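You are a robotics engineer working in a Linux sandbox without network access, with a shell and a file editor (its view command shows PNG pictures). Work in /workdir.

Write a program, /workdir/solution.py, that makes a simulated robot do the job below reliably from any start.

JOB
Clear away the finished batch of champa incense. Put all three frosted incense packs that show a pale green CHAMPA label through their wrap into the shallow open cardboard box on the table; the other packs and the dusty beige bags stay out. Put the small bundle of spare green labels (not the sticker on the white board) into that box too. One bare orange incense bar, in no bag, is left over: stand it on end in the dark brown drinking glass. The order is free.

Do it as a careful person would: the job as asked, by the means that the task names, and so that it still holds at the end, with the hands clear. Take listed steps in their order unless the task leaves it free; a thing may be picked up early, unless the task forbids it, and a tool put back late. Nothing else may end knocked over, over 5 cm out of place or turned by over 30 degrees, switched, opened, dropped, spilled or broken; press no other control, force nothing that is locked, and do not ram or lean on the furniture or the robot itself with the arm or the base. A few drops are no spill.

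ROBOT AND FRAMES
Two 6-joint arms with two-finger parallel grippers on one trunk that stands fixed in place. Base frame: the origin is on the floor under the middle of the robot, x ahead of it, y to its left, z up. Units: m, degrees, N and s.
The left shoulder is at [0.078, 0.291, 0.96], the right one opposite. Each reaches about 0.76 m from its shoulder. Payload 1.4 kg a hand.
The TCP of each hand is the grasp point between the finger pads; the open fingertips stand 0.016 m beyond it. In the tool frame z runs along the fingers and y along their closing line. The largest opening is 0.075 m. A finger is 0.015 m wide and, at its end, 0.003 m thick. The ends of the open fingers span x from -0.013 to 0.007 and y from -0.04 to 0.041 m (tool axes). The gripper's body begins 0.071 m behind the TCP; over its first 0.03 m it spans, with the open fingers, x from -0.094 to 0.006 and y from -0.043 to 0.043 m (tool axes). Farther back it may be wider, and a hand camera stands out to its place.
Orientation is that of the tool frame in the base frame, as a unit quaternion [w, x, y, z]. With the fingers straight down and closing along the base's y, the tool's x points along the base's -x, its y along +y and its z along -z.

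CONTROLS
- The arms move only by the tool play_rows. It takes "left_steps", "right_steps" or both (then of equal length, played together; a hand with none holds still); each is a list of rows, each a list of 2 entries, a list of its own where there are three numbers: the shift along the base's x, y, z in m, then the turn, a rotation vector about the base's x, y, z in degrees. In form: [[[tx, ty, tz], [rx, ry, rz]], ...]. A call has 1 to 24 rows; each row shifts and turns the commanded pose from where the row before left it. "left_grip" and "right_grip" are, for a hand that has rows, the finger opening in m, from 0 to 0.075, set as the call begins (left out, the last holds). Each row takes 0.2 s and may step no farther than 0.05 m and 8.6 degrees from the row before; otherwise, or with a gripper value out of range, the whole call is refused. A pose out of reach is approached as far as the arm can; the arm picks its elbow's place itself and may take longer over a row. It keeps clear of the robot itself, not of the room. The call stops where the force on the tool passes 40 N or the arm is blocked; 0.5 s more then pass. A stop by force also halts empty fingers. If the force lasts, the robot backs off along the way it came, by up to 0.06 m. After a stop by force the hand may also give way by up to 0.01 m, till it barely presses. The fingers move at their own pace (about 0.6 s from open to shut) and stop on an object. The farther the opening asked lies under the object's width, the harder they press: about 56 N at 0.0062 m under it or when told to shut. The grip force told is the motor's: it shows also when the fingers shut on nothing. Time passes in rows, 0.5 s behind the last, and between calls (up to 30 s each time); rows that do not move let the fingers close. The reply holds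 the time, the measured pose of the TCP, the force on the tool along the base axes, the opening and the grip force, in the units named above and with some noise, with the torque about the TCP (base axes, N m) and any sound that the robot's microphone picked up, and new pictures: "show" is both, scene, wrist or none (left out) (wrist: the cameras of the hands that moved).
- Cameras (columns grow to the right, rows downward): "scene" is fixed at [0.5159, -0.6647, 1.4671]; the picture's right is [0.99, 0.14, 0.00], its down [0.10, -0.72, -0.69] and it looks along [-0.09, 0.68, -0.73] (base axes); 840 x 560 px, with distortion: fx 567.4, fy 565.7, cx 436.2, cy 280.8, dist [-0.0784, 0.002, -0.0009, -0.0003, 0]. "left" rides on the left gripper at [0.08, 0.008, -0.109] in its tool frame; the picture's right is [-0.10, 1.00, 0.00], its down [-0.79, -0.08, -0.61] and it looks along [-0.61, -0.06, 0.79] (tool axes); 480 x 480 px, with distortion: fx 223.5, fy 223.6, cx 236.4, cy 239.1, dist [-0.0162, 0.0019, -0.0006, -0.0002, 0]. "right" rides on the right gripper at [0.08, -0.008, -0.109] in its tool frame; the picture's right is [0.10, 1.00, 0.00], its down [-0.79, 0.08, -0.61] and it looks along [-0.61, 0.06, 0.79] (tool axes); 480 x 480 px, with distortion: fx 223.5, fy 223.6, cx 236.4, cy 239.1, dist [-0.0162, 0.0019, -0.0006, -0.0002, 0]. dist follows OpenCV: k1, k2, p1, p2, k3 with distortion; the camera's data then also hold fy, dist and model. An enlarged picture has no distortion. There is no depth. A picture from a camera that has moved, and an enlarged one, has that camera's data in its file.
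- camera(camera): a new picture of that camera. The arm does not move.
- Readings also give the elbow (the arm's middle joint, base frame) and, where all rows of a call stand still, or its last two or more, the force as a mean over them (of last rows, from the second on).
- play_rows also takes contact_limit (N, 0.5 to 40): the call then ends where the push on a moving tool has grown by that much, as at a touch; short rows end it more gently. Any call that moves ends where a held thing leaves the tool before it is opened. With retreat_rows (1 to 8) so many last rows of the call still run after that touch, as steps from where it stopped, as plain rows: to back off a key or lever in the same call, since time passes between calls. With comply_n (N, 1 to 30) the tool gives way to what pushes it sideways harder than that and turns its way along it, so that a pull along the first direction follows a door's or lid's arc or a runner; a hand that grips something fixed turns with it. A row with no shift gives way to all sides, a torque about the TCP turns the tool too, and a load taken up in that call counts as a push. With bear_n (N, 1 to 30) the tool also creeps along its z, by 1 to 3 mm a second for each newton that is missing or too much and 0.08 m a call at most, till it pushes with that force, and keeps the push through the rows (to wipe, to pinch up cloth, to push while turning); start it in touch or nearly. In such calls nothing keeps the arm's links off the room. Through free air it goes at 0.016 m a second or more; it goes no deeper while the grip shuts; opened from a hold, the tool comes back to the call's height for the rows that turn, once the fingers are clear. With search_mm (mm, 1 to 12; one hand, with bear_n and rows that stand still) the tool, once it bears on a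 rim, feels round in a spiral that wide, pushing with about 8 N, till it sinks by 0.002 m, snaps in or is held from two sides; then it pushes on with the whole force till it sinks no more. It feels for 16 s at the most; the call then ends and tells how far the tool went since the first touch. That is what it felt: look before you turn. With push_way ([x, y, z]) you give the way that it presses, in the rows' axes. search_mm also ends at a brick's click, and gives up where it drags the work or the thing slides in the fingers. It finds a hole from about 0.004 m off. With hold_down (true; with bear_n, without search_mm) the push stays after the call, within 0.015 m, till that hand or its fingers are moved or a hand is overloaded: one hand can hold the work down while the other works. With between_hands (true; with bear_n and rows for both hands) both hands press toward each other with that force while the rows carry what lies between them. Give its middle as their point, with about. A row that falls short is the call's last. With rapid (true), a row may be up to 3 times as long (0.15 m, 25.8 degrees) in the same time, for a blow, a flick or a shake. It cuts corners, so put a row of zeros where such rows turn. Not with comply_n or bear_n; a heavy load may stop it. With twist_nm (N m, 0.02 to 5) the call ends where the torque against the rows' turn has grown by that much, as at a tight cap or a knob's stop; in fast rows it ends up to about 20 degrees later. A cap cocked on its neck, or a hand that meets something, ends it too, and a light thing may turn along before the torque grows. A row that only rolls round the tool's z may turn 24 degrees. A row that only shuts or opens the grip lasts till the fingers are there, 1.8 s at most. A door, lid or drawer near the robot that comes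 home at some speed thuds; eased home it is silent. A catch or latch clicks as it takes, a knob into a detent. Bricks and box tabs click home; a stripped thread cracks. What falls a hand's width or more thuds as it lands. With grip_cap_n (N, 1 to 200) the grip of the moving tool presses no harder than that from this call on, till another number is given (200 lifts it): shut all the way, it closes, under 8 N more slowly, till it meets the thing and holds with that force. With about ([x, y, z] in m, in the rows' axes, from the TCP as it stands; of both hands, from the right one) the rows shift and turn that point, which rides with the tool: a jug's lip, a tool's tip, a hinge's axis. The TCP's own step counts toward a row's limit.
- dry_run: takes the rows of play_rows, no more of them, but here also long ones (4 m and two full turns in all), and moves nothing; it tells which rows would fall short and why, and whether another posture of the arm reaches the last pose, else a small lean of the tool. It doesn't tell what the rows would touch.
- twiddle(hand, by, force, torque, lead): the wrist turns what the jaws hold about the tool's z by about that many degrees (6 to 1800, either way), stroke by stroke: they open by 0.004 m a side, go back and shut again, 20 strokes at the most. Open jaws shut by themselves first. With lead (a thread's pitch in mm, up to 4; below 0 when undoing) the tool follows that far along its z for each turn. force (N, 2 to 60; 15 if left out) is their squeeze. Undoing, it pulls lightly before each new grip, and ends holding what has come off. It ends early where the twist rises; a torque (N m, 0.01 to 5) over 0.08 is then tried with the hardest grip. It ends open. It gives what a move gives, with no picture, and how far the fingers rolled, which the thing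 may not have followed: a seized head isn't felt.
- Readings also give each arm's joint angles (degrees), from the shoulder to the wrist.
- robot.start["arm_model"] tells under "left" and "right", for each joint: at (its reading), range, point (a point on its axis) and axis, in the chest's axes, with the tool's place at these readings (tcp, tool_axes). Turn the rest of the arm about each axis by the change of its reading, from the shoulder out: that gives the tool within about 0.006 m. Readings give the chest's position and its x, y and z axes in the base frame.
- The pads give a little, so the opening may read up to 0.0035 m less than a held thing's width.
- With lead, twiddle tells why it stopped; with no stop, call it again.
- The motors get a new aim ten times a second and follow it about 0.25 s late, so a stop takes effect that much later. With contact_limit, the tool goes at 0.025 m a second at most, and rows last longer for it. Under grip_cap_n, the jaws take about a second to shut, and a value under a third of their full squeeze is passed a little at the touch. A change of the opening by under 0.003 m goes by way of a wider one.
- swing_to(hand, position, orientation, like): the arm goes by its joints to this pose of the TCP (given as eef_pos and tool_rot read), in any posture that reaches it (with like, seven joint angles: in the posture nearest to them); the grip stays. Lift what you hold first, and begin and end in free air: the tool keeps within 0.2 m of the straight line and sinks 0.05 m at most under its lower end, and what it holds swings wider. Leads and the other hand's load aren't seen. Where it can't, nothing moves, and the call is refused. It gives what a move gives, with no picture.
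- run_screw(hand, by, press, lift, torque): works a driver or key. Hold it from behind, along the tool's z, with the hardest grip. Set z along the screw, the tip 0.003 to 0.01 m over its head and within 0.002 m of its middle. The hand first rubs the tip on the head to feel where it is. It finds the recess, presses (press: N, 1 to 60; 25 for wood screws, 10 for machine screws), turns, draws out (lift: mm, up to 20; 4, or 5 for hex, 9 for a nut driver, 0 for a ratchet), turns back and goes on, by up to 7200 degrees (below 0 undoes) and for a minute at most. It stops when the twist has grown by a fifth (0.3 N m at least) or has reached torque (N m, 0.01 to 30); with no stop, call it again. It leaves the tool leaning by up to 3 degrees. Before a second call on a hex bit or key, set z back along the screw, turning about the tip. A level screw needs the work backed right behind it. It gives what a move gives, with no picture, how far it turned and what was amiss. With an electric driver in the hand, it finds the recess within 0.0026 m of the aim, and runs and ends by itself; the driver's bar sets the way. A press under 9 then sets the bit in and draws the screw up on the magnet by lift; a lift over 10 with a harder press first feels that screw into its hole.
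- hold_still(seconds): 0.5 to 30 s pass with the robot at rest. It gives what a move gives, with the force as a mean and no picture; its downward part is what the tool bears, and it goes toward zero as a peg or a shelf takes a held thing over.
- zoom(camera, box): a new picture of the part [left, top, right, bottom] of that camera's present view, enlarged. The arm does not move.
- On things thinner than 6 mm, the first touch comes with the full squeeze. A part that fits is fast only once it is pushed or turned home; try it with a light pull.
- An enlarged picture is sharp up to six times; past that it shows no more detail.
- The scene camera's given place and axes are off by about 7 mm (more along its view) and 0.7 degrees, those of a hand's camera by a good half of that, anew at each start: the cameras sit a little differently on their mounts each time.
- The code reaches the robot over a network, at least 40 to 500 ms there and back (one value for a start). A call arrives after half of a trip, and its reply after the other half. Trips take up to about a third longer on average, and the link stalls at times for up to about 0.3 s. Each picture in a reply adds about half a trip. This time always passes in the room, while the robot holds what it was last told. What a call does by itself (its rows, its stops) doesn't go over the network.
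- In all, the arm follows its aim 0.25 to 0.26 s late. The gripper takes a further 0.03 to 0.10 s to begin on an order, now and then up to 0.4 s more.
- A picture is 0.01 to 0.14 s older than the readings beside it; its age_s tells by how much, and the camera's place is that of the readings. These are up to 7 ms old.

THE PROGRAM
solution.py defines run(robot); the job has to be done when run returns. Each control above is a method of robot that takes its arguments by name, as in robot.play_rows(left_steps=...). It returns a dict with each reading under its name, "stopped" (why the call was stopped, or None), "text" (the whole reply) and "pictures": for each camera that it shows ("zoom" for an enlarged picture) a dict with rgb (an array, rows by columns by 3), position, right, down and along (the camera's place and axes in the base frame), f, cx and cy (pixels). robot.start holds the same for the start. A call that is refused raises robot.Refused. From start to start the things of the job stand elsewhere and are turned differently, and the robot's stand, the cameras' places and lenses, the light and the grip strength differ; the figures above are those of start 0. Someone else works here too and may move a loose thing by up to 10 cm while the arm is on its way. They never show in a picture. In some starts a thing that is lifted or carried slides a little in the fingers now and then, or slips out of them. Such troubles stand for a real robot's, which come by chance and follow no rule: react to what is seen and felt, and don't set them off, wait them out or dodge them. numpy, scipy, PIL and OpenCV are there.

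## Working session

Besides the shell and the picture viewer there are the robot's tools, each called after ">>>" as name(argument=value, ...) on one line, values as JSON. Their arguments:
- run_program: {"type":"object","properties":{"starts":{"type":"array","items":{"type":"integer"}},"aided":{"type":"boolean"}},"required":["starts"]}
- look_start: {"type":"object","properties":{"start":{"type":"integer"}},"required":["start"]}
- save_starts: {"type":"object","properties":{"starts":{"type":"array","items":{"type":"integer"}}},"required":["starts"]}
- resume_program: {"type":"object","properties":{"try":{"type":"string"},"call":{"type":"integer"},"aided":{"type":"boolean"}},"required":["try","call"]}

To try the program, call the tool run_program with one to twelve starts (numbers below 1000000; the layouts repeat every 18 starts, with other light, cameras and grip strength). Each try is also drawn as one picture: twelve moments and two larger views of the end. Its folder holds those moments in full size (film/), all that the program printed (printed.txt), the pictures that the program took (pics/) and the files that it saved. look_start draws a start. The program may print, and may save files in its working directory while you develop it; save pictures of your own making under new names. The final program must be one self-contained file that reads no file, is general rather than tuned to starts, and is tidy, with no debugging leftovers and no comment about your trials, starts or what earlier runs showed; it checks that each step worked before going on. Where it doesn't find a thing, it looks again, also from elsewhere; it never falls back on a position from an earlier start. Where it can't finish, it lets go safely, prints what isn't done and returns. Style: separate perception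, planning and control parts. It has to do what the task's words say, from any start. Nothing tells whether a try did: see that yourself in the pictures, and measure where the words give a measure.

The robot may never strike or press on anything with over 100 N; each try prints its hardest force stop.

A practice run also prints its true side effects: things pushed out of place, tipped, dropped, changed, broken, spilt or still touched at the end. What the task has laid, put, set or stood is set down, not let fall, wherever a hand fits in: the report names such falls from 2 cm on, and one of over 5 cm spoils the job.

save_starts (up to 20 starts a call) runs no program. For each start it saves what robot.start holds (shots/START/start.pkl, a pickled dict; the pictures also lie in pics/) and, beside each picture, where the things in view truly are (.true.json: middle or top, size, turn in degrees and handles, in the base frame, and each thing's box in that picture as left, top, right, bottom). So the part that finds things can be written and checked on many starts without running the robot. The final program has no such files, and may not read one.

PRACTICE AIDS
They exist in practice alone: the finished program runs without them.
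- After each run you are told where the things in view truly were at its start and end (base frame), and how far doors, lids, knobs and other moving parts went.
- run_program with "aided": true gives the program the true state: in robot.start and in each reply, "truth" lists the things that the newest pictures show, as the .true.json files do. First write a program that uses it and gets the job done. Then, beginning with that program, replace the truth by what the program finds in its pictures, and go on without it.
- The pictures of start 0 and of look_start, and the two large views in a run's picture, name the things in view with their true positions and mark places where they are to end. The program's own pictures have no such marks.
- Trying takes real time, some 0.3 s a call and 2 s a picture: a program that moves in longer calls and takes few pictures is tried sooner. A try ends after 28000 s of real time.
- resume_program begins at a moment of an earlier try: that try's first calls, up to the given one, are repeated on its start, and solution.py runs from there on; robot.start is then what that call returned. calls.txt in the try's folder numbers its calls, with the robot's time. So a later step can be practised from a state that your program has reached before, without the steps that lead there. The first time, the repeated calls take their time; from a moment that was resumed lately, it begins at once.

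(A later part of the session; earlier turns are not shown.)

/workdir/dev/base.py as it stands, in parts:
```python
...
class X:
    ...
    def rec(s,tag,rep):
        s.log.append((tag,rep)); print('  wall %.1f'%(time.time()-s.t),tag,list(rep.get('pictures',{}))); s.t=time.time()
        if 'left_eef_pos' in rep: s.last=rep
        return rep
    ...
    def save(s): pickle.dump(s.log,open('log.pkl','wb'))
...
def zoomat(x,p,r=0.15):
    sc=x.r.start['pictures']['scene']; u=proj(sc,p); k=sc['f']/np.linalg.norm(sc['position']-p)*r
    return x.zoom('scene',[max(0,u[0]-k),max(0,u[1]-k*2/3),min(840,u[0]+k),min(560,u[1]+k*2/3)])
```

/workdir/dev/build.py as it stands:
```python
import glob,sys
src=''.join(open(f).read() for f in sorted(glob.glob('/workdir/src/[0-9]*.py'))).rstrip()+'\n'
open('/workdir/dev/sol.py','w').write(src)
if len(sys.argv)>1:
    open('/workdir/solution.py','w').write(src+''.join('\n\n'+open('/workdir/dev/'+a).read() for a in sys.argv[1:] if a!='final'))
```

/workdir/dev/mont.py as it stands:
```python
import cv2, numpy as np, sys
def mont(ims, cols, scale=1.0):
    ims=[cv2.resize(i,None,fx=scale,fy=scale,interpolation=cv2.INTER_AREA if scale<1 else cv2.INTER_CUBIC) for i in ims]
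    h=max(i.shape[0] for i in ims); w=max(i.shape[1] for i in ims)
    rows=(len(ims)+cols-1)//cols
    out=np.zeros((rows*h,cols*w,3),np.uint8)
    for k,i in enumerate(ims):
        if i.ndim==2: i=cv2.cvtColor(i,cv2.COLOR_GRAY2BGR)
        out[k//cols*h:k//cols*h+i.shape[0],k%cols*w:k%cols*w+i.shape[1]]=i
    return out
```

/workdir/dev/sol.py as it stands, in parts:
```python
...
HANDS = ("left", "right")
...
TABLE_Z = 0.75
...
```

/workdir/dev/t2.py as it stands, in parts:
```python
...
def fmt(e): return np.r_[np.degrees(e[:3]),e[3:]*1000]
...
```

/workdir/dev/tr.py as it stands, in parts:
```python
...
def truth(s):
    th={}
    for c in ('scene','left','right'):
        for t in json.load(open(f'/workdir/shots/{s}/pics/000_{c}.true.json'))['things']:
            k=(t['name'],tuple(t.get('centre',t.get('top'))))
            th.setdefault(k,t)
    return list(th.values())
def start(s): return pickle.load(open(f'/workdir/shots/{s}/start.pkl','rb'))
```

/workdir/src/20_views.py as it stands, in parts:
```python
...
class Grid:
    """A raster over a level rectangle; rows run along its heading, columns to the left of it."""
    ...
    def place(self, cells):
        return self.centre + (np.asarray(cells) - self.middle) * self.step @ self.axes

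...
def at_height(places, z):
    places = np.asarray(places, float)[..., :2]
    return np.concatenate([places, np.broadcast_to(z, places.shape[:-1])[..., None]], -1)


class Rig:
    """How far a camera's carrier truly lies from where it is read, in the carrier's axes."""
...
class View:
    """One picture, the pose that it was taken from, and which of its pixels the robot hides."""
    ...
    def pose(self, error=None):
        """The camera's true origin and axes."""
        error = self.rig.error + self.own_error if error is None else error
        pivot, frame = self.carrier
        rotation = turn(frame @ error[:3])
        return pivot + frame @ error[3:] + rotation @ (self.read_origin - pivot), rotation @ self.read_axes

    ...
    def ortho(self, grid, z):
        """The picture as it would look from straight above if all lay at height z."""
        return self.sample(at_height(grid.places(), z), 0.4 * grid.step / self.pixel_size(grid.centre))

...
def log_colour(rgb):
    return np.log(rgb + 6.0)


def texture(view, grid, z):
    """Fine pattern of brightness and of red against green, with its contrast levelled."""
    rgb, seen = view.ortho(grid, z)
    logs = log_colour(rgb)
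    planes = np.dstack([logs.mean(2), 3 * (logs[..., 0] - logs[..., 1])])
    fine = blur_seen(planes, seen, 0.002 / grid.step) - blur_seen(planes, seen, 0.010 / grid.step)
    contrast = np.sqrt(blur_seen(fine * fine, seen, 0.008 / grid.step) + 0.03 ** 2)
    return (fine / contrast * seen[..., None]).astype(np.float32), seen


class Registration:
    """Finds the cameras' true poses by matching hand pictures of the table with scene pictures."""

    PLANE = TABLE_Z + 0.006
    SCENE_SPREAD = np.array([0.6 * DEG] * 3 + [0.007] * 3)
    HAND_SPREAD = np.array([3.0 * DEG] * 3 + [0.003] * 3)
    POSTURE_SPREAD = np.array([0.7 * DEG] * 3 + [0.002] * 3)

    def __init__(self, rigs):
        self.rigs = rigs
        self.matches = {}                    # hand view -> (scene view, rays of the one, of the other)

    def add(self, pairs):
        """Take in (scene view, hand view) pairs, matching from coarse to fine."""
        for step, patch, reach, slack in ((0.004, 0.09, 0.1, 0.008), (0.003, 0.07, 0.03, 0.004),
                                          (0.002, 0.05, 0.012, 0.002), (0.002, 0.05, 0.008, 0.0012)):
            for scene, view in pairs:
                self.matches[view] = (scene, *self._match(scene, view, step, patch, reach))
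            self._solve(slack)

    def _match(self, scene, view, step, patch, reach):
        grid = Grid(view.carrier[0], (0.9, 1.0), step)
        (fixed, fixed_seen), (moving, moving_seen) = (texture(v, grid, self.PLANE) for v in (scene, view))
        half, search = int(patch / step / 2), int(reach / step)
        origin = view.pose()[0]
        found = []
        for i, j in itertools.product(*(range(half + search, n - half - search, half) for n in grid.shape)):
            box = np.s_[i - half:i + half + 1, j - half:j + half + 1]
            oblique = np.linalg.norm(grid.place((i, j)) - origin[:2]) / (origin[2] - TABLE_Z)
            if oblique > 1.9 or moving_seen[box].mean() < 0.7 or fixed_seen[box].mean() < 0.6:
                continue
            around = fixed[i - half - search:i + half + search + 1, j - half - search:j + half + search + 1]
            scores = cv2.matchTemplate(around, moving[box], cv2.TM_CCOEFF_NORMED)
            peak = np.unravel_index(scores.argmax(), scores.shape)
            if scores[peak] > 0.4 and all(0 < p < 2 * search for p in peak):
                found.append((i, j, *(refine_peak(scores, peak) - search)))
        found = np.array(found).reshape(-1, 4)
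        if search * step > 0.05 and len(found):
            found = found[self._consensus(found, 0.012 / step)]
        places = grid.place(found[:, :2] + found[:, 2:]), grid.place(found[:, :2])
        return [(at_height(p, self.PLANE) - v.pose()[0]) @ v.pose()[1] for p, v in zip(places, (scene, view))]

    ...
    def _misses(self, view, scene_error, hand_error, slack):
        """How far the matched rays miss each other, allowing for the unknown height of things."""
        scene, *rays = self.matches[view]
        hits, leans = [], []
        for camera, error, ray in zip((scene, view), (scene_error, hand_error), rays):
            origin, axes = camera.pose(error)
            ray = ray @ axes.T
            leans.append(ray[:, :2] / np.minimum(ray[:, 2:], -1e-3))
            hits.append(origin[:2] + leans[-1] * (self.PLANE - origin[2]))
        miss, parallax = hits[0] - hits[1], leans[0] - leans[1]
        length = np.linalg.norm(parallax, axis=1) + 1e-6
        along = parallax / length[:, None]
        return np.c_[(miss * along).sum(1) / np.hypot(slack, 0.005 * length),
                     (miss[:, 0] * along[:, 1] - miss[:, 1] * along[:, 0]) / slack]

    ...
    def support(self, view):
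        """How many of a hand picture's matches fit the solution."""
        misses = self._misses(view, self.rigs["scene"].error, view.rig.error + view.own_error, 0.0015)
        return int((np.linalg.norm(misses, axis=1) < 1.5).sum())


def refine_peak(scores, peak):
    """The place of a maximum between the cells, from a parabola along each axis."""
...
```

```bash
cd /workdir/dev; python - <<'E'
import re
f='/workdir/src/20_views.py'; s=open(f).read()
s=s.replace('''def texture(view, grid, z):
    """Fine pattern of brightness and of red against green, with its contrast levelled."""
    rgb, seen = view.ortho(grid, z)
    logs = log_colour(rgb)
    planes = np.dstack([logs.mean(2), 3 * (logs[..., 0] - logs[..., 1])])
''','''def texture(view, grid, z, bare):
    """Fine pattern of brightness and of red against green; if `bare`, of the dark table alone."""
    rgb, seen = view.ortho(grid, z)
    logs = log_colour(rgb)
    planes = np.dstack([logs.mean(2), 3 * (logs[..., 0] - logs[..., 1])])
    if bare and seen.any():
        light = planes[..., 0]
        steep = np.hypot(*np.gradient(light)) / grid.step > 60
        things = (light > np.percentile(light[seen], 25) + 0.7) | steep
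        seen &= ~ndimage.binary_dilation(things & seen, iterations=2)
''')
s=s.replace('''    PLANE = TABLE_Z + 0.006
''','''    THINGS_Z = TABLE_Z + 0.009
''')
s=s.replace('''(scene view, rays of the one, of the other)''','''(scene view, both views' rays, which are bare)''')
s=s.replace('''                self.matches[view] = (scene, *self._match(scene, view, step, patch, reach))
''','''                kinds = (False, True) if reach < 0.02 else (False,)
                found = [self._match(scene, view, step, patch, reach, bare) for bare in kinds]
                self.matches[view] = (scene, *(np.concatenate(part) for part in zip(*found)))
''')
s=s.replace('''step, patch, reach):
        grid = Grid(view.carrier[0], (0.9, 1.0), step)
        (fixed, fixed_seen), (moving, moving_seen) = (texture(v, grid, self.PLANE) for v in (scene, view))''','''step, patch, reach, bare):
        grid, z = Grid(view.carrier[0], (0.9, 1.0), step), TABLE_Z if bare else self.THINGS_Z
        (fixed, fixed_seen), (moving, moving_seen) = (texture(v, grid, z, bare) for v in (scene, view))''')
s=s.replace('''moving_seen[box].mean() < 0.7 or fixed_seen[box].mean() < 0.6''','''min(moving_seen[box].mean(), fixed_seen[box].mean()) < 0.55''')
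s=s.replace('''        return [(at_height(p, self.PLANE) - v.pose()[0]) @ v.pose()[1] for p, v in zip(places, (scene, view))]''','''        rays = [(at_height(p, z) - v.pose()[0]) @ v.pose()[1] for p, v in zip(places, (scene, view))]
        return (*rays, np.full(len(found), bare))''')
s=s.replace('''        scene, *rays = self.matches[view]
''','''        scene, *rays, bare = self.matches[view]
        z, doubt = np.where(bare, TABLE_Z, self.THINGS_Z)[:, None], np.where(bare, 0.0, 0.02)
''')
s=s.replace("(self.PLANE - origin[2])","(z - origin[2])").replace("0.005 * length","doubt * length")
s=s.replace('''        return int((np.linalg.norm(misses, axis=1) < 1.5).sum())''','''        return int((np.linalg.norm(misses, axis=1) < 1.5).sum())''')
open(f,'w').write(s)
E
python build.py; cat > t4.py <<'E'
from t2 import *
def objerr(v,s):
    out=[]
    for t in tr.truth(s):
        if t['name'] in('incense bar','bundle of champa labels'):
            a=np.radians(t['yaw']); g=Grid(t['centre'],np.array(t['size'][:2])+0.09,0.001,a); rgb,seen=v.ortho(g,0.7555); L=log_colour(rgb)
            f=L.mean(2) if 'bar' not in t['name'] else L[...,0]+2*(L[...,0]-L[...,1])
            w,l=[int(round(x*1000)) for x in t['size'][:2]]
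            T=np.zeros((w+12,l+12),np.float32); T[6:-6,6:-6]=1
            S=cv2.matchTemplate(f.astype(np.float32),T,cv2.TM_CCOEFF_NORMED); p=refine_peak(S,np.unravel_index(S.argmax(),S.shape))+(np.array(T.shape)-1)/2
            out.append((g.place(p)-t['centre'][:2])*1000)
    return np.array(out).ravel()
if __name__=='__main__':
  A=[]
  for s in range(18):
    st=tr.start(s); rigs={n:Rig() for n in('scene',)+HANDS}
    sc=View(st['pictures']['scene'],'scene',rigs['scene'],st); e0=objerr(sc,s)
    reg=Registration(rigs); vs=[View(st['pictures'][h],h,rigs[h],st) for h in HANDS]
    reg.add([(sc,v) for v in vs]); e=objerr(sc,s); A.append(e)
    def sup(v):
        m=np.linalg.norm(reg._misses(v,rigs['scene'].error,v.rig.error+v.own_error,0.0015),axis=1)<1.5; b=reg.matches[v][3]; return int(m[~b].sum()),int(m[b].sum()),int(b.sum())
    print(s,e0,e,[sup(v) for v in vs],fmt(rigs['left'].error),fmt(rigs['right'].error))
  print(np.mean(A,0),np.std(A,0))
E
python t4.py
```

```text
0 [ -6.6 -21.6 -11.6 -23.9] [-1.8  5.4 -2.6  5.1] [(130, 57, 82), (90, 20, 32)] [-2.5  1.1 -3.2  0.3  3.3 -2.1] [ 5.4  3.5 -3.9 -0.9 -4.9  3.4]
1 [ 2.5 -1.1  3.3 -0.8] [-0.3 -1.4 -0.8 -1. ] [(125, 78, 95), (68, 103, 131)] [-0.5  1.1  0.5  0.2  0.6  0.8] [-1.  -3.3 -2.  -0.6  0.8 -1.5]
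2 [2.6 8.8 2.8 5. ] [-4.5  9.8 -3.8  6.5] [(144, 60, 93), (107, 92, 139)] [ 1.8 -2.6  0.7  0.5  1.4  0.1] [ 3.3  0.5 -1.3 -1.6 -0.8  4.2]
3 [-10.3  -7.   -9.5  -6.5] [-4.2 -6.3 -3.3 -6.9] [(85, 119, 139), (50, 103, 123)] [ 1.3  0.9 -1.5  1.8  0.3  2.7] [ 0.9 -0.4 -1.  -1.4 -0.5  3.8]
4 [ 0.1 -1.4 -3.5 -2.7] [-2.4 -1.2 -4.  -1.8] [(149, 97, 128), (109, 99, 134)] [ 1.4 -0.8  2.5 -3.1 -1.1  6.2] [-0.1  0.3 -0.6  2.7 -0.2  0.4]
5 [13.6 -8.9  9.1 -8.9] [-4.3 -4.2 -8.2 -2.1] [(74, 61, 74), (39, 71, 79)] [-1.4  0.5  1.1 -2.9  0.6  2.3] [ 0.2  1.4  1.9  1.2 -1.  -4.7]
6 [-14.8  11.5 -11.7  13.7] [-3.2 -0.7 -5.8  1.1] [(128, 63, 98), (90, 87, 112)] [ 2.2 -1.3 -1.3  0.7 -2.9 -0.5] [ 0.9 -3.4 -4.6 -1.1  3.7 -0.7]
7 [-8.5 -4.8 -7.7 -3.9] [ 1.5 -2.9  0.6 -3.5] [(158, 121, 134), (134, 113, 150)] [-1.3 -1.5  1.5 -1.6  0.8  4.7] [ 2.9 -0.6 -3.5  0.9 -1.3  0.6]
8 [-1.2  8.3 -0.9  6.2] [-7.6  9.8 -4.5  6.6] [(87, 83, 97), (44, 76, 88)] [ 0.5 -3.9  2.   2.   0.6  1.7] [ 3.2  3.2  0.1 -2.1 -0.9 -0.1]
9 [19.5  5.4 16.4  7.4] [-1.2 -1.4 -1.8  0.8] [(157, 92, 98), (91, 86, 107)] [-0.5 -2.4  0.2  2.6 -0.8 -2.6] [ 0.2 -0.5  0.3 -3.9  2.   3.1]
10 [-17.3  -1.5 -19.2  -0.9] [ -6.4   1.7 -11.4   0.3] [(168, 79, 105), (97, 134, 169)] [ 0.4  0.3 -6.6  2.8  1.   0.2] [ 3.4  0.6 -1.9 -3.3 -0.4  5.6]
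11 [-6.1 -8.7 -5.8 -6.3] [ 4.6 -6.2  0.9 -4.6] [(195, 115, 132), (92, 100, 133)] [ 0.2  1.1 -3.  -1.6 -1.5  1.1] [-1.4 -0.8  1.5  1.7  1.4 -0.5]
12 [ 7.7 -2.5  5.2 -0.2] [-0.4 -4.8 -3.1 -1.9] [(58, 71, 85), (49, 107, 116)] [-2.2 -0.   0.2 -2.8  0.5  1.1] [-0.3 -1.8 -1.9  1.4 -0.3 -2.5]
13 [-12.8  -9.2  -9.6  -7.2] [-0.9 -0.1 -0.3  1.1] [(132, 69, 97), (96, 128, 168)] [-1.9 -0.5  2.1  2.3  1.1 -2.4] [-0.3 -0.7 -3.5 -2.4 -0.7  1.8]
14 [ -0.6  -6.9  -0.  -11. ] [-1.7 -5.1 -2.3 -8.2] [(155, 50, 61), (78, 44, 64)] [-0.6 -0.5  0.2  1.4 -0.7 -0. ] [ 0.6 -0.5  1.8 -1.3  1.6 -0.8]
15 [ -9.  -12.8 -10.  -12.3] [-5.6  2.9 -5.1  4.1] [(117, 65, 73), (69, 40, 50)] [-2.7  0.6  2.6 -0.2  3.8  2.1] [ 2.5  3.2 -1.   0.6 -4.6 -0.2]
16 [  0.2 -11.5  -0.7 -13.6] [-1.3 -7.1 -2.  -8.7] [(184, 77, 100), (131, 121, 136)] [-2.8 -0.3  1.2 -1.3 -0.   2.5] [ 0.2 -1.1  2.2  1.1 -0.6  2.2]
17 [ 2.  -4.7 -0.1 -3. ] [-3.2  1.2 -4.8  3.5] [(89, 65, 82), (84, 40, 58)] [-0.3  1.2  0.8 -0.7  1.2  2.8] [ 2.1  0.4 -0.8  0.5 -1.2 -1.4]
[-2.4 -0.6 -3.5 -0.5] [2.8 4.9 3.  4.6]
```

```bash
cd /workdir; df -h . | tail -1; du -sh runs; ls runs/005_start17 runs/005_start17/pics; cat runs/005_start17/calls.txt | cut -c1-150; cat runs/005_start17/pics/*zoom*.json | head -c 600; python -c "
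import pickle
L=pickle.load(open('runs/005_start17/log.pkl','rb'))
print(L[0][1].keys()); print(L[2][1]['text']); 
for t in L[0][1]['truth']: print(t)
"
```

```text
/dev/vda        252G  1.7G   80G   3% /
261M	runs
runs/005_start17:
calls.txt
film
film.png
log.pkl
pics
printed.txt
solution.py

runs/005_start17/pics:
000_left.json
000_left.png
000_right.json
000_right.png
000_scene.json
000_scene.png
002_right.json
002_right.png
003_right.json
003_right.png
004_right.json
004_right.png
006_right.json
006_right.png
007_right.json
007_right.png
007_scene.json
007_scene.png
008_right.json
008_right.png
008_scene.json
008_scene.png
009_zoom.json
009_zoom.png
010_right.json
010_right.png
010_scene.json
010_scene.png
011_zoom.json
011_zoom.png
012_right.json
012_right.png
012_scene.json
012_scene.png
013_right.json
013_right.png
013_scene.json
013_scene.png
014_zoom.json
014_zoom.png
1 1.5 s play_rows
2 3.5 s play_rows
3 4.8 s play_rows
4 5.9 s play_rows
5 7.3 s play_rows
6 8.8 s play_rows
7 12.7 s play_rows
8 13.2 s zoom
9 15.1 s play_rows
10 15.6 s zoom
11 16.9 s play_rows
12 18.6 s play_rows
13 19.1 s zoom
{"position": [0.8988, -0.5685, 1.2993], "right": [0.7208, 0.6932, 0.0], "down": [0.3947, -0.4104, -0.822], "along": [-0.5698, 0.5925, -0.5694], "f": 1298.2, "cx": 179.7, "cy": 254.0, "age_s": 0.085}{"position": [0.8988, -0.5685, 1.2993], "right": [0.7208, 0.6932, 0.0], "down": [0.3947, -0.4104, -0.822], "along": [-0.5698, 0.5925, -0.5694], "f": 1374.1, "cx": 179.4, "cy": 147.0, "age_s": 0.12}{"position": [0.8988, -0.5685, 1.2993], "right": [0.7208, 0.6932, 0.0], "down": [0.3947, -0.4104, -0.822], "along": [-0.5698, 0.5925, -0.5694], "f": 1374.1, "cx": 179.4, "cy": 147.0, "age_s": 0.07}dict_keys(['stopped', 'text', 'clock', 'left_eef_pos', 'left_tool_rot', 'left_force', 'left_wrist_torque',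 'left_grip_width', 'left_grasp_force', 'left_joint angles', 'left_elbow', 'right_eef_pos', 'right_tool_rot', 'right_force', 'right_wrist_torque', 'right_grip_width', 'right_grasp_force', 'right_joint angles', 'right_elbow', 'chest position', 'chest axes', 'truth', 'pictures', 'arm_model'])
clock: 3.5
left_eef_pos: [0.3015, 0.2994, 0.9987]
left_tool_rot: [-0.004, 0.001, 1.0, -0.002]
left_force: [3.1, -0.9, 2.0]
left_wrist_torque: [0.01, -0.04, 0.0]
left_grip_width: 0.0751
left_grasp_force: 0.0
left_joint angles: [0.0, 3.3, 0.0, 97.0, 80.0, 89.8, -0.1]
left_elbow: [0.0958, 0.3, 1.2214]
right_eef_pos: [0.4379, -0.0128, 0.8877]
right_tool_rot: [0.003, 0.172, 0.985, 0.001]
right_force: [-9.9, -7.7, -1.6]
right_wrist_torque: [0.04, -0.09, 0.03]
right_grip_width: 0.0401
right_grasp_force: 0.1
right_joint angles: [33.0, 60.0, 0.0, 35.5, 84.2, 90.1, 52.8]
right_elbow: [0.2699, -0.1624, 1.0919]
right joints allow a turn about the tool's z of: [60.0, -10.0]
chest position: [-0.0, -0.0001, 0.9601]
chest axes: [[1.0, 0.0, 0.0], [0.0, 1.0, 0.0], [0.0, 0.0, 1.0]]
{'name': 'incense bar', 'centre': [0.375, 0.012, 0.755], 'size': [0.014, 0.17, 0.011], 'yaw': -110.0, 'tilt': 0, 'foot_top_z': [0.75, 0.761]}
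{'name': 'tumbler', 'top': [0.63, -0.128, 0.754], 'size': [0.045, 0.045], 'yaw': -55.0}
{'name': 'incense pack', 'centre': [0.428, 0.115, 0.757], 'size': [0.036, 0.179, 0.013], 'yaw': -96.0, 'tilt': 0, 'foot_top_z': [0.75, 0.763]}
{'name': 'order box', 'top': [0.395, -0.252, 0.754], 'size': [0.206, 0.246], 'yaw': -99.0}
{'name': 'incense pack', 'centre': [0.436, 0.151, 0.758], 'size': [0.034, 0.186, 0.016], 'yaw': -97.0, 'tilt': 0, 'foot_top_z': [0.75, 0.766]}
{'name': 'bundle of champa labels', 'centre': [0.566, 0.065, 0.755], 'size': [0.034, 0.048, 0.011], 'yaw': 66.0, 'tilt': 0, 'foot_top_z': [0.75, 0.761]}
{'name': 'incense pack', 'centre': [0.422, 0.192, 0.757], 'size': [0.042, 0.184, 0.013], 'yaw': -97.0, 'tilt': 0, 'foot_top_z': [0.75, 0.763]}
{'name': 'open order box', 'centre': [0.395, -0.252, 0.785], 'size': [0.22, 0.26, 0.07], 'yaw': -99.0, 'tilt': 0, 'foot_top_z': [0.75, 0.82]}
{'name': 'tape strip', 'centre': [0.25, 0.035, 0.75], 'size': [0.016, 0.024, 0.0], 'yaw': -90.0, 'tilt': 0, 'foot_top_z': [0.75, 0.751]}
{'name': 'tape strip', 'centre': [0.25, -0.021, 0.75], 'size': [0.016, 0.024, 0.0], 'yaw': -84.0, 'tilt': 0, 'foot_top_z': [0.75, 0.751]}
{'name': 'incense pack', 'centre': [0.415, 0.263, 0.757], 'size': [0.036, 0.184, 0.013], 'yaw': -107.0, 'tilt': 0, 'foot_top_z': [0.75, 0.763]}
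{'name': 'incense pack', 'centre': [0.419, 0.302, 0.763], 'size': [0.029, 0.202, 0.025], 'yaw': -106.0, 'tilt': 0, 'foot_top_z': [0.75, 0.775]}
{'name': 'label slip', 'centre': [0.479, 0.065, 0.751], 'corners': [[0.504, 0.057, 0.751], [0.502, 0.077, 0.751], [0.455, 0.074, 0.751], [0.456, 0.053, 0.751]], 'top_z': 0.751}
{'name': 'incense pack', 'centre': [0.415, 0.342, 0.761], 'size': [0.042, 0.182, 0.016], 'yaw': -106.0, 'tilt': 4, 'foot_top_z': [0.75, 0.772]}
{'name': 'dark brown glass tumbler', 'centre': [0.63, -0.128, 0.813], 'size': [0.076, 0.074, 0.125], 'yaw': -55.0, 'tilt': 0, 'foot_top_z': [0.75, 0.875]}
{'name': 'sealed bundle of cellophane bags', 'centre': [0.404, 0.421, 0.752], 'corners': [[0.547, 0.387, 0.753], [0.294, 0.518, 0.753], [0.262, 0.456, 0.753], [0.514, 0.324, 0.752]], 'top_z': 0.753}
```

```bash
cd /workdir; cat dev/base.py > solution.py; cat >> solution.py <<'E'
def both(x,tag,pl,pr,**kw):
    n=int(np.ceil(max(np.linalg.norm(np.array(p)-x.cmd[h][0]) for h,p in(('left',pl),('right',pr)))/0.048))
    a={h+'_steps':[[((np.array(p)-x.cmd[h][0])/n).tolist(),[0,0,0]]]*n+[[[0,0,0],[0,0,0]]] for h,p in(('left',pl),('right',pr))}
    x.rec(tag,x.r.play_rows(**a,**kw))
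    for h,p in(('left',pl),('right',pr)): x.cmd[h]=(np.array(p),x.cmd[h][1])
def run(robot):
    import builtins,os
    x=X(robot); pr=builtins.print; builtins.print=lambda *a,**k:None
    T=robot.start['truth']
    pk=sorted([t for t in T if t['name']=='incense pack'],key=lambda t:t['centre'][1])
    c=np.array(pk[1]['centre'])
    both(x,'survey',(c[0]-0.03,c[1],0.92),(0.33,-0.2,0.96),show='wrist')
    both(x,'park',(0.2,0.44,1.02),(0.2,-0.44,1.02),show='scene')
    x.log[-1][1]['note']='park'
    T=T+x.last['truth']
    def at(n,d):
        for t in T:
            if t['name']==n: return np.array(t['centre'])
        return np.array(d)
    for n,p,r in (('packs',c,0.2),('bar',at('incense bar',(0.4,0.05,0.75)),0.16),('bundle',at('bundle of champa labels',(0.6,0.1,0.75)),0.14),('glass',at('dark brown glass tumbler',(0.63,-0.05,0.81)),0.16),('box',at('open order box',(0.4,-0.2,0.78)),0.28)):
        zoomat(x,p,r); x.log[-1]=(n,x.log[-1][1])
    x.save(); builtins.print=pr; print(os.cpu_count(),os.uname().nodename)
E
(sleep 45; top -b -n1 | head -20; free -m) > /tmp/top.txt 2>&1 &
hostname
```

```text
bash: hostname: command not found
```

>>> run_program(starts=[18,19,20,21,22,23,24,25,26], aided=true)

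```text
start 18: the program ran to its end; ended at 8 s after 7 calls; force stops 0; side effects: none; picture: runs/006_start18/film.png
truly, at the start (base frame, m): incense bar middle [0.47, 0.02, 0.755], turned -90.0 degrees; tumbler top [0.627, -0.043, 0.754], turned -157.0 degrees; incense pack middle [0.362, 0.083, 0.757], turned 84.0 degrees; order box top [0.414, -0.216, 0.754], turned -19.0 degrees; incense pack middle [0.486, 0.151, 0.758], turned -97.0 degrees; bundle of champa labels middle [0.686, 0.141, 0.755], turned 19.0 degrees; incense pack middle [0.472, 0.192, 0.757], turned -97.0 degrees; open order box middle [0.414, -0.216, 0.785], turned -19.0 degrees; tape strip middle [0.3, 0.035, 0.75], turned -90.0 degrees; incense pack middle [0.465, 0.263, 0.757], turned -107.0 degrees; incense pack middle [0.469, 0.302, 0.763], turned -106.0 degrees; label slip middle [0.529, 0.065, 0.751]; incense pack middle [0.465, 0.342, 0.761], turned -106.0 degrees; dark brown glass tumbler middle [0.627, -0.043, 0.813], turned -157.0 degrees; sealed bundle of cellophane bags middle [0.454, 0.421, 0.752]; new cellophane bag middle [0.449, 0.427, 0.755]
truly, at the end (base frame, m): incense bar middle [0.47, 0.02, 0.755], turned -90.0 degrees; tumbler top [0.627, -0.043, 0.754], turned -157.0 degrees; incense pack middle [0.362, 0.083, 0.757], turned 84.0 degrees; order box top [0.414, -0.216, 0.754], turned -19.0 degrees; incense pack middle [0.486, 0.151, 0.758], turned -97.0 degrees; bundle of champa labels middle [0.686, 0.141, 0.755], turned 19.0 degrees; incense pack middle [0.472, 0.192, 0.757], turned -97.0 degrees; packing tape roll middle [0.437, -0.471, 0.774], turned -90.0 degrees; new cellophane bag middle [0.449, 0.427, 0.755]; sealed bundle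 of cellophane bags middle [0.454, 0.421, 0.752]; incense pack middle [0.465, 0.342, 0.761], turned -106.0 degrees; open order box middle [0.414, -0.216, 0.785], turned -19.0 degrees; incense pack middle [0.469, 0.302, 0.763], turned -106.0 degrees; crumpled empty bag middle [0.509, 0.482, 0.757]; incense pack middle [0.465, 0.263, 0.757], turned -107.0 degrees
2 vm

start 19: the program ran to its end; ended at 6 s after 7 calls; force stops 0; side effects: none; picture: runs/006_start19/film.png
truly, at the start (base frame, m): incense bar middle [0.382, 0.004, 0.755], turned 78.0 degrees; tumbler top [0.61, -0.081, 0.754], turned 108.0 degrees; incense pack middle [0.428, 0.115, 0.757], turned -96.0 degrees; order box top [0.38, -0.164, 0.754], turned 97.0 degrees; incense pack middle [0.436, 0.151, 0.758], turned -97.0 degrees; bundle of champa labels middle [0.624, 0.135, 0.755], turned 121.0 degrees; incense pack middle [0.422, 0.192, 0.757], turned -97.0 degrees; open order box middle [0.38, -0.164, 0.785], turned 97.0 degrees; incense pack middle [0.415, 0.263, 0.757], turned -107.0 degrees; label slip middle [0.479, 0.065, 0.751]; incense pack middle [0.419, 0.302, 0.763], turned -106.0 degrees; incense pack middle [0.415, 0.342, 0.761], turned -106.0 degrees; dark brown glass tumbler middle [0.61, -0.081, 0.813], turned 108.0 degrees; sealed bundle of cellophane bags middle [0.404, 0.421, 0.752]; new cellophane bag middle [0.399, 0.427, 0.755]
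truly, at the end (base frame, m): incense bar middle [0.382, 0.004, 0.755], turned 78.0 degrees; incense pack middle [0.428, 0.115, 0.757], turned -96.0 degrees; order box top [0.38, -0.164, 0.754], turned 97.0 degrees; incense pack middle [0.436, 0.151, 0.758], turned -97.0 degrees; bundle of champa labels middle [0.624, 0.135, 0.755], turned 121.0 degrees; incense pack middle [0.422, 0.192, 0.757], turned -97.0 degrees; packing tape roll middle [0.387, -0.471, 0.774], turned -90.0 degrees; new cellophane bag middle [0.399, 0.427, 0.755]; sealed bundle of cellophane bags middle [0.404, 0.421, 0.752]; crumpled empty bag middle [0.398, 0.552, 0.762]; incense pack middle [0.415, 0.342, 0.761], turned -106.0 degrees; incense pack middle [0.419, 0.302, 0.763], turned -106.0 degrees; crumpled empty bag middle [0.459, 0.482, 0.757]; incense pack middle [0.415, 0.263, 0.757], turned -107.0 degrees; open order box middle [0.38, -0.164, 0.785], turned 97.0 degrees; new cellophane bag middle [0.438, -0.675, 0.75]
2 vm

start 20: the program ran to its end; ended at 4 s after 7 calls; force stops 0; side effects: none; picture: runs/006_start20/film.png
truly, at the start (base frame, m): incense bar middle [0.376, 0.066, 0.755], turned 102.0 degrees; tumbler top [0.562, -0.054, 0.754], turned 102.0 degrees; incense pack middle [0.333, 0.128, 0.757], turned 91.0 degrees; order box top [0.357, -0.158, 0.754], turned 166.0 degrees; incense pack middle [0.436, 0.202, 0.758], turned -97.0 degrees; bundle of champa labels middle [0.598, 0.204, 0.755], turned 106.0 degrees; incense pack middle [0.422, 0.242, 0.757], turned -97.0 degrees; open order box middle [0.357, -0.158, 0.785], turned 166.0 degrees; tape strip middle [0.25, 0.085, 0.75], turned -90.0 degrees; tape strip middle [0.25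, 0.029, 0.75], turned -84.0 degrees; label slip middle [0.479, 0.115, 0.751]; incense pack middle [0.415, 0.313, 0.757], turned -107.0 degrees; incense pack middle [0.419, 0.352, 0.763], turned -106.0 degrees; dark brown glass tumbler middle [0.562, -0.054, 0.813], turned 102.0 degrees; incense pack middle [0.415, 0.392, 0.761], turned -106.0 degrees; small steel bowl middle [0.61, 0.288, 0.77], turned -90.0 degrees
truly, at the end (base frame, m): incense bar middle [0.376, 0.066, 0.755], turned 102.0 degrees; tumbler top [0.562, -0.054, 0.754], turned 102.0 degrees; incense pack middle [0.333, 0.128, 0.757], turned 91.0 degrees; order box top [0.357, -0.158, 0.754], turned 166.0 degrees; incense pack middle [0.436, 0.202, 0.758], turned -97.0 degrees; bundle of champa labels middle [0.598, 0.204, 0.755], turned 106.0 degrees; incense pack middle [0.422, 0.242, 0.757], turned -97.0 degrees; packing tape roll middle [0.387, -0.421, 0.774], turned -90.0 degrees; new cellophane bag middle [0.399, 0.477, 0.755]; sealed bundle of cellophane bags middle [0.404, 0.471, 0.752]; incense pack middle [0.415, 0.392, 0.761], turned -106.0 degrees; incense pack middle [0.419, 0.352, 0.763], turned -106.0 degrees; incense pack middle [0.415, 0.313, 0.757], turned -107.0 degrees; crumpled empty bag middle [0.459, 0.532, 0.757]; new cellophane bag middle [0.438, -0.625, 0.75]; open order box middle [0.357, -0.158, 0.785], turned 166.0 degrees
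2 vm

start 21: the program ran to its end; ended at 6 s after 7 calls; force stops 0; side effects: none; picture: runs/006_start21/film.png
truly, at the start (base frame, m): incense bar middle [0.503, 0.063, 0.755], turned -85.0 degrees; tumbler top [0.686, -0.047, 0.754], turned 85.0 degrees; incense pack middle [0.478, 0.165, 0.757], turned -96.0 degrees; order box top [0.402, -0.206, 0.754], turned 89.0 degrees; incense pack middle [0.486, 0.201, 0.758], turned -97.0 degrees; bundle of champa labels middle [0.655, 0.187, 0.755], turned -20.0 degrees; incense pack middle [0.472, 0.242, 0.757], turned -97.0 degrees; open order box middle [0.402, -0.206, 0.785], turned 89.0 degrees; incense pack middle [0.465, 0.313, 0.757], turned -107.0 degrees; label slip middle [0.529, 0.115, 0.751]; incense pack middle [0.469, 0.352, 0.763], turned -106.0 degrees; incense pack middle [0.465, 0.392, 0.761], turned -106.0 degrees; packing tape roll middle [0.437, -0.421, 0.774], turned -90.0 degrees; sealed bundle of cellophane bags middle [0.454, 0.471, 0.752]; new cellophane bag middle [0.449, 0.477, 0.755]; dark brown glass tumbler middle [0.686, -0.047, 0.813], turned 85.0 degrees
truly, at the end (base frame, m): incense bar middle [0.503, 0.063, 0.755], turned -85.0 degrees; tumbler top [0.686, -0.047, 0.754], turned 85.0 degrees; incense pack middle [0.478, 0.165, 0.757], turned -96.0 degrees; order box top [0.402, -0.206, 0.754], turned 89.0 degrees; incense pack middle [0.486, 0.201, 0.758], turned -97.0 degrees; bundle of champa labels middle [0.655, 0.187, 0.755], turned -20.0 degrees; incense pack middle [0.472, 0.242, 0.757], turned -97.0 degrees; packing tape roll middle [0.437, -0.421, 0.774], turned -90.0 degrees; new cellophane bag middle [0.449, 0.477, 0.755];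 sealed bundle of cellophane bags middle [0.454, 0.471, 0.752]; incense pack middle [0.465, 0.392, 0.761], turned -106.0 degrees; incense pack middle [0.469, 0.352, 0.763], turned -106.0 degrees; crumpled empty bag middle [0.448, 0.602, 0.762]; incense pack middle [0.465, 0.313, 0.757], turned -107.0 degrees; open order box middle [0.402, -0.206, 0.785], turned 89.0 degrees; crumpled empty bag middle [0.509, 0.532, 0.757]
2 vm

start 22: the program ran to its end; ended at 4 s after 7 calls; force stops 0; side effects: none; picture: runs/006_start22/film.png
truly, at the start (base frame, m): incense bar middle [0.34, 0.086, 0.755], turned 92.0 degrees; tumbler top [0.546, -0.064, 0.754], turned 3.0 degrees; incense pack middle [0.378, 0.165, 0.757], turned -96.0 degrees; order box top [0.356, -0.154, 0.754], turned 175.0 degrees; incense pack middle [0.386, 0.201, 0.758], turned -97.0 degrees; bundle of champa labels middle [0.592, 0.182, 0.755], turned 80.0 degrees; incense pack middle [0.372, 0.242, 0.757], turned -97.0 degrees; open order box middle [0.356, -0.154, 0.785], turned 175.0 degrees; tape strip middle [0.2, 0.085, 0.75], turned -90.0 degrees; tape strip middle [0.2, 0.029, 0.75], turned -84.0 degrees; label slip middle [0.429, 0.115, 0.75]; incense pack middle [0.365, 0.313, 0.757], turned -107.0 degrees; incense pack middle [0.369, 0.352, 0.763], turned -106.0 degrees; dark brown glass tumbler middle [0.546, -0.064, 0.813], turned 3.0 degrees; incense pack middle [0.365, 0.392, 0.761], turned -106.0 degrees; small steel bowl middle [0.56, 0.288, 0.77], turned -90.0 degrees
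truly, at the end (base frame, m): incense bar middle [0.34, 0.086, 0.755], turned 92.0 degrees; tumbler top [0.546, -0.064, 0.754], turned 3.0 degrees; incense pack middle [0.378, 0.165, 0.757], turned -96.0 degrees; order box top [0.356, -0.154, 0.754], turned 175.0 degrees; incense pack middle [0.386, 0.201, 0.758], turned -97.0 degrees; bundle of champa labels middle [0.592, 0.182, 0.755], turned 80.0 degrees; incense pack middle [0.372, 0.242, 0.757], turned -97.0 degrees; packing tape roll middle [0.337, -0.421, 0.774], turned -90.0 degrees; new cellophane bag middle [0.349, 0.477, 0.755]; sealed bundle of cellophane bags middle [0.354, 0.471, 0.752]; incense pack middle [0.365, 0.392, 0.761], turned -106.0 degrees; incense pack middle [0.369, 0.352, 0.763], turned -106.0 degrees; crumpled empty bag middle [0.348, 0.602, 0.762]; incense pack middle [0.365, 0.313, 0.757], turned -107.0 degrees; crumpled empty bag middle [0.409, 0.532, 0.757]; new cellophane bag middle [0.388, -0.625, 0.75]
2 vm

start 23: the program ran to its end; ended at 6 s after 7 calls; force stops 0; side effects: none; picture: runs/006_start23/film.png
truly, at the start (base frame, m): incense bar middle [0.47, 0.02, 0.755], turned -90.0 degrees; tumbler top [0.656, -0.073, 0.754], turned -81.0 degrees; incense pack middle [0.478, 0.115, 0.757], turned -96.0 degrees; order box top [0.47, -0.169, 0.754], turned 9.0 degrees; incense pack middle [0.486, 0.151, 0.758], turned -97.0 degrees; bundle of champa labels middle [0.691, 0.136, 0.755], turned -24.0 degrees; incense pack middle [0.472, 0.192, 0.757], turned -97.0 degrees; open order box middle [0.47, -0.169, 0.785], turned 9.0 degrees; incense pack middle [0.465, 0.263, 0.757], turned -107.0 degrees; label slip middle [0.529, 0.065,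 0.751]; incense pack middle [0.469, 0.302, 0.763], turned -106.0 degrees; incense pack middle [0.465, 0.342, 0.761], turned -106.0 degrees; dark brown glass tumbler middle [0.656, -0.073, 0.813], turned -81.0 degrees; packing tape roll middle [0.437, -0.471, 0.774], turned -90.0 degrees
truly, at the end (base frame, m): incense bar middle [0.47, 0.02, 0.755], turned -90.0 degrees; incense pack middle [0.478, 0.115, 0.757], turned -96.0 degrees; order box top [0.47, -0.169, 0.754], turned 9.0 degrees; incense pack middle [0.486, 0.151, 0.758], turned -97.0 degrees; bundle of champa labels middle [0.691, 0.136, 0.755], turned -24.0 degrees; incense pack middle [0.472, 0.192, 0.757], turned -97.0 degrees; packing tape roll middle [0.437, -0.471, 0.774], turned -90.0 degrees; new cellophane bag middle [0.449, 0.427, 0.755]; sealed bundle of cellophane bags middle [0.454, 0.421, 0.752]; crumpled empty bag middle [0.448, 0.552, 0.762]; incense pack middle [0.465, 0.342, 0.761], turned -106.0 degrees; incense pack middle [0.469, 0.302, 0.763], turned -106.0 degrees; crumpled empty bag middle [0.509, 0.482, 0.757]; incense pack middle [0.465, 0.263, 0.757], turned -107.0 degrees
2 vm

start 24: the program ran to its end; ended at 4 s after 7 calls; force stops 0; side effects: none; picture: runs/006_start24/film.png
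truly, at the start (base frame, m): incense bar middle [0.444, 0.031, 0.755], turned -88.0 degrees; tumbler top [0.629, -0.105, 0.754], turned -87.0 degrees; incense pack middle [0.428, 0.115, 0.757], turned -96.0 degrees; order box top [0.378, -0.183, 0.754], turned 94.0 degrees; incense pack middle [0.436, 0.151, 0.758], turned -97.0 degrees; bundle of champa labels middle [0.663, 0.123, 0.755], turned 109.0 degrees; incense pack middle [0.422, 0.192, 0.757], turned -97.0 degrees; open order box middle [0.378, -0.183, 0.785], turned 94.0 degrees; tape strip middle [0.25, 0.035, 0.75], turned -90.0 degrees; tape strip middle [0.25, -0.021, 0.75], turned -84.0 degrees; incense pack middle [0.415, 0.263, 0.757], turned -107.0 degrees; incense pack middle [0.419, 0.302, 0.763], turned -106.0 degrees; label slip middle [0.479, 0.065, 0.751]; incense pack middle [0.415, 0.342, 0.761], turned -106.0 degrees; sealed bundle of cellophane bags middle [0.404, 0.421, 0.752]; new cellophane bag middle [0.399, 0.427, 0.755]
truly, at the end (base frame, m): incense bar middle [0.444, 0.031, 0.755], turned -88.0 degrees; incense pack middle [0.428, 0.115, 0.757], turned -96.0 degrees; order box top [0.378, -0.183, 0.754], turned 94.0 degrees; incense pack middle [0.436, 0.151, 0.758], turned -97.0 degrees; bundle of champa labels middle [0.663, 0.123, 0.755], turned 109.0 degrees; incense pack middle [0.422, 0.192, 0.757], turned -97.0 degrees; packing tape roll middle [0.387, -0.471, 0.774], turned -90.0 degrees; new cellophane bag middle [0.399, 0.427, 0.755]; sealed bundle of cellophane bags middle [0.404, 0.421, 0.752]; incense pack middle [0.415, 0.342, 0.761], turned -106.0 degrees; incense pack middle [0.419, 0.302, 0.763], turned -106.0 degrees; crumpled empty bag middle [0.459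, 0.482, 0.757]; incense pack middle [0.415, 0.263, 0.757], turned -107.0 degrees; open order box middle [0.378, -0.183, 0.785], turned 94.0 degrees; new cellophane bag middle [0.438, -0.675, 0.75]; mobile phone middle [0.525, -0.565, 0.754], turned -82.0 degrees
2 vm

start 25: the program ran to its end; ended at 5 s after 7 calls; force stops 0; side effects: none; picture: runs/006_start25/film.png
truly, at the start (base frame, m): incense bar middle [0.304, 0.036, 0.755], turned 2.0 degrees; tumbler top [0.631, -0.11, 0.754], turned 118.0 degrees; incense pack middle [0.428, 0.115, 0.757], turned -96.0 degrees; order box top [0.392, -0.246, 0.754], turned 19.0 degrees; incense pack middle [0.436, 0.151, 0.758], turned -97.0 degrees; bundle of champa labels middle [0.613, 0.139, 0.755], turned 158.0 degrees; incense pack middle [0.422, 0.192, 0.757], turned -97.0 degrees; open order box middle [0.392, -0.246, 0.785], turned 19.0 degrees; tape strip middle [0.25, 0.035, 0.75], turned -90.0 degrees; tape strip middle [0.25, -0.021, 0.75], turned -84.0 degrees; incense pack middle [0.415, 0.263, 0.757], turned -107.0 degrees; incense pack middle [0.419, 0.302, 0.763], turned -106.0 degrees; label slip middle [0.479, 0.065, 0.751]; incense pack middle [0.415, 0.342, 0.761], turned -106.0 degrees; packing tape roll middle [0.387, -0.471, 0.774], turned -90.0 degrees; sealed bundle of cellophane bags middle [0.404, 0.421, 0.752]
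truly, at the end (base frame, m): incense bar middle [0.304, 0.036, 0.755], turned 2.0 degrees; incense pack middle [0.428, 0.115, 0.757], turned -96.0 degrees; order box top [0.392, -0.246, 0.754], turned 19.0 degrees; incense pack middle [0.436, 0.151, 0.758], turned -97.0 degrees; bundle of champa labels middle [0.613, 0.139, 0.755], turned 158.0 degrees; incense pack middle [0.422, 0.192, 0.757], turned -97.0 degrees; packing tape roll middle [0.387, -0.471, 0.774], turned -90.0 degrees; new cellophane bag middle [0.399, 0.427, 0.755]; sealed bundle of cellophane bags middle [0.404, 0.421, 0.752]; crumpled empty bag middle [0.398, 0.552, 0.762]; incense pack middle [0.415, 0.342, 0.761], turned -106.0 degrees; incense pack middle [0.419, 0.302, 0.763], turned -106.0 degrees; crumpled empty bag middle [0.459, 0.482, 0.757]; open order box middle [0.392, -0.246, 0.785], turned 19.0 degrees; incense pack middle [0.415, 0.263, 0.757], turned -107.0 degrees; new cellophane bag middle [0.438, -0.675, 0.75]
2 vm

start 26: the program ran to its end; ended at 7 s after 7 calls; force stops 0; side effects: none; picture: runs/006_start26/film.png
truly, at the start (base frame, m): incense bar middle [0.417, 0.062, 0.755], turned 122.0 degrees; tumbler top [0.638, 0.019, 0.754], turned -179.0 degrees; incense pack middle [0.478, 0.165, 0.757], turned -96.0 degrees; order box top [0.421, -0.167, 0.754], turned -109.0 degrees; incense pack middle [0.486, 0.201, 0.758], turned -97.0 degrees; bundle of champa labels middle [0.691, 0.198, 0.755], turned -100.0 degrees; incense pack middle [0.472, 0.242, 0.757], turned -97.0 degrees; open order box middle [0.421, -0.167, 0.785], turned -109.0 degrees; incense pack middle [0.465, 0.313, 0.757], turned -107.0 degrees; label slip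 middle [0.529, 0.115, 0.751]; incense pack middle [0.469, 0.352, 0.763], turned -106.0 degrees; incense pack middle [0.465, 0.392, 0.761], turned -106.0 degrees; dark brown glass tumbler middle [0.638, 0.019, 0.813], turned -179.0 degrees; sealed bundle of cellophane bags middle [0.454, 0.471, 0.752]; new cellophane bag middle [0.449, 0.477, 0.755]
truly, at the end (base frame, m): incense bar middle [0.417, 0.062, 0.755], turned 122.0 degrees; incense pack middle [0.478, 0.165, 0.757], turned -96.0 degrees; order box top [0.421, -0.167, 0.754], turned -109.0 degrees; incense pack middle [0.486, 0.201, 0.758], turned -97.0 degrees; bundle of champa labels middle [0.691, 0.198, 0.755], turned -100.0 degrees; incense pack middle [0.472, 0.242, 0.757], turned -97.0 degrees; packing tape roll middle [0.437, -0.421, 0.774], turned -90.0 degrees; new cellophane bag middle [0.449, 0.477, 0.755]; sealed bundle of cellophane bags middle [0.454, 0.471, 0.752]; incense pack middle [0.465, 0.392, 0.761], turned -106.0 degrees; crumpled empty bag middle [0.448, 0.602, 0.762]; incense pack middle [0.469, 0.352, 0.763], turned -106.0 degrees; incense pack middle [0.465, 0.313, 0.757], turned -107.0 degrees; crumpled empty bag middle [0.509, 0.532, 0.757]; open order box middle [0.421, -0.167, 0.785], turned -109.0 degrees; new cellophane bag middle [0.488, -0.625, 0.75]
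2 vm
```

```bash
cat /tmp/top.txt
```

```text
top - 18:09:35 up  1:00,  0 users,  load average: 0.29, 0.43, 0.21
Tasks: 72 total, 1 running, 71 sleep, 0 d-sleep, 0 stopped, 0 zombie
%Cpu(s):  0.0 us,  2.4 sy,  0.0 ni, 97.6 id,  0.0 wa,  0.0 hi,  0.0 si,  0.0 st 
MiB Mem :   3987.3 total,   3788.1 free,    253.4 used,    136.5 buff/cache     
MiB Swap:      0.0 total,      0.0 free,      0.0 used.   3733.8 avail Mem 

  PID USER      PR  NI    VIRT    RES    SHR S  %CPU  %MEM     TIME+ COMMAND
    1 root      10 -10   67288  12836   9992 S   0.0   0.3   0:08.84 process_a+
    2 root      20   0       0      0      0 S   0.0   0.0   0:00.00 kthreadd
    3 root      20   0       0      0      0 S   0.0   0.0   0:00.00 pool_work+
    4 root       0 -20       0      0      0 I   0.0   0.0   0:00.00 kworker/R+
    5 root       0 -20       0      0      0 I   0.0   0.0   0:00.00 kworker/R+
    6 root       0 -20       0      0      0 I   0.0   0.0   0:00.00 kworker/R+
    7 root       0 -20       0      0      0 I   0.0   0.0   0:00.00 kworker/R+
    8 root       0 -20       0      0      0 I   0.0   0.0   0:00.00 kworker/R+
   10 root       0 -20       0      0      0 I   0.0   0.0   0:00.00 kworker/0+
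   11 root      20   0       0      0      0 I   0.0   0.0   0:00.21 kworker/0+
   12 root      20   0       0      0      0 I   0.0   0.0   0:00.12 kworker/u+
   13 root       0 -20       0      0      0 I   0.0   0.0   0:00.00 kworker/R+
   14 root      20   0       0      0      0 S   0.0   0.0   0:00.00 ksoftirqd+
               total        used        free      shared  buff/cache   available
Mem:            3987         253        3788          13         136        3733
Swap:              0           0           0
```

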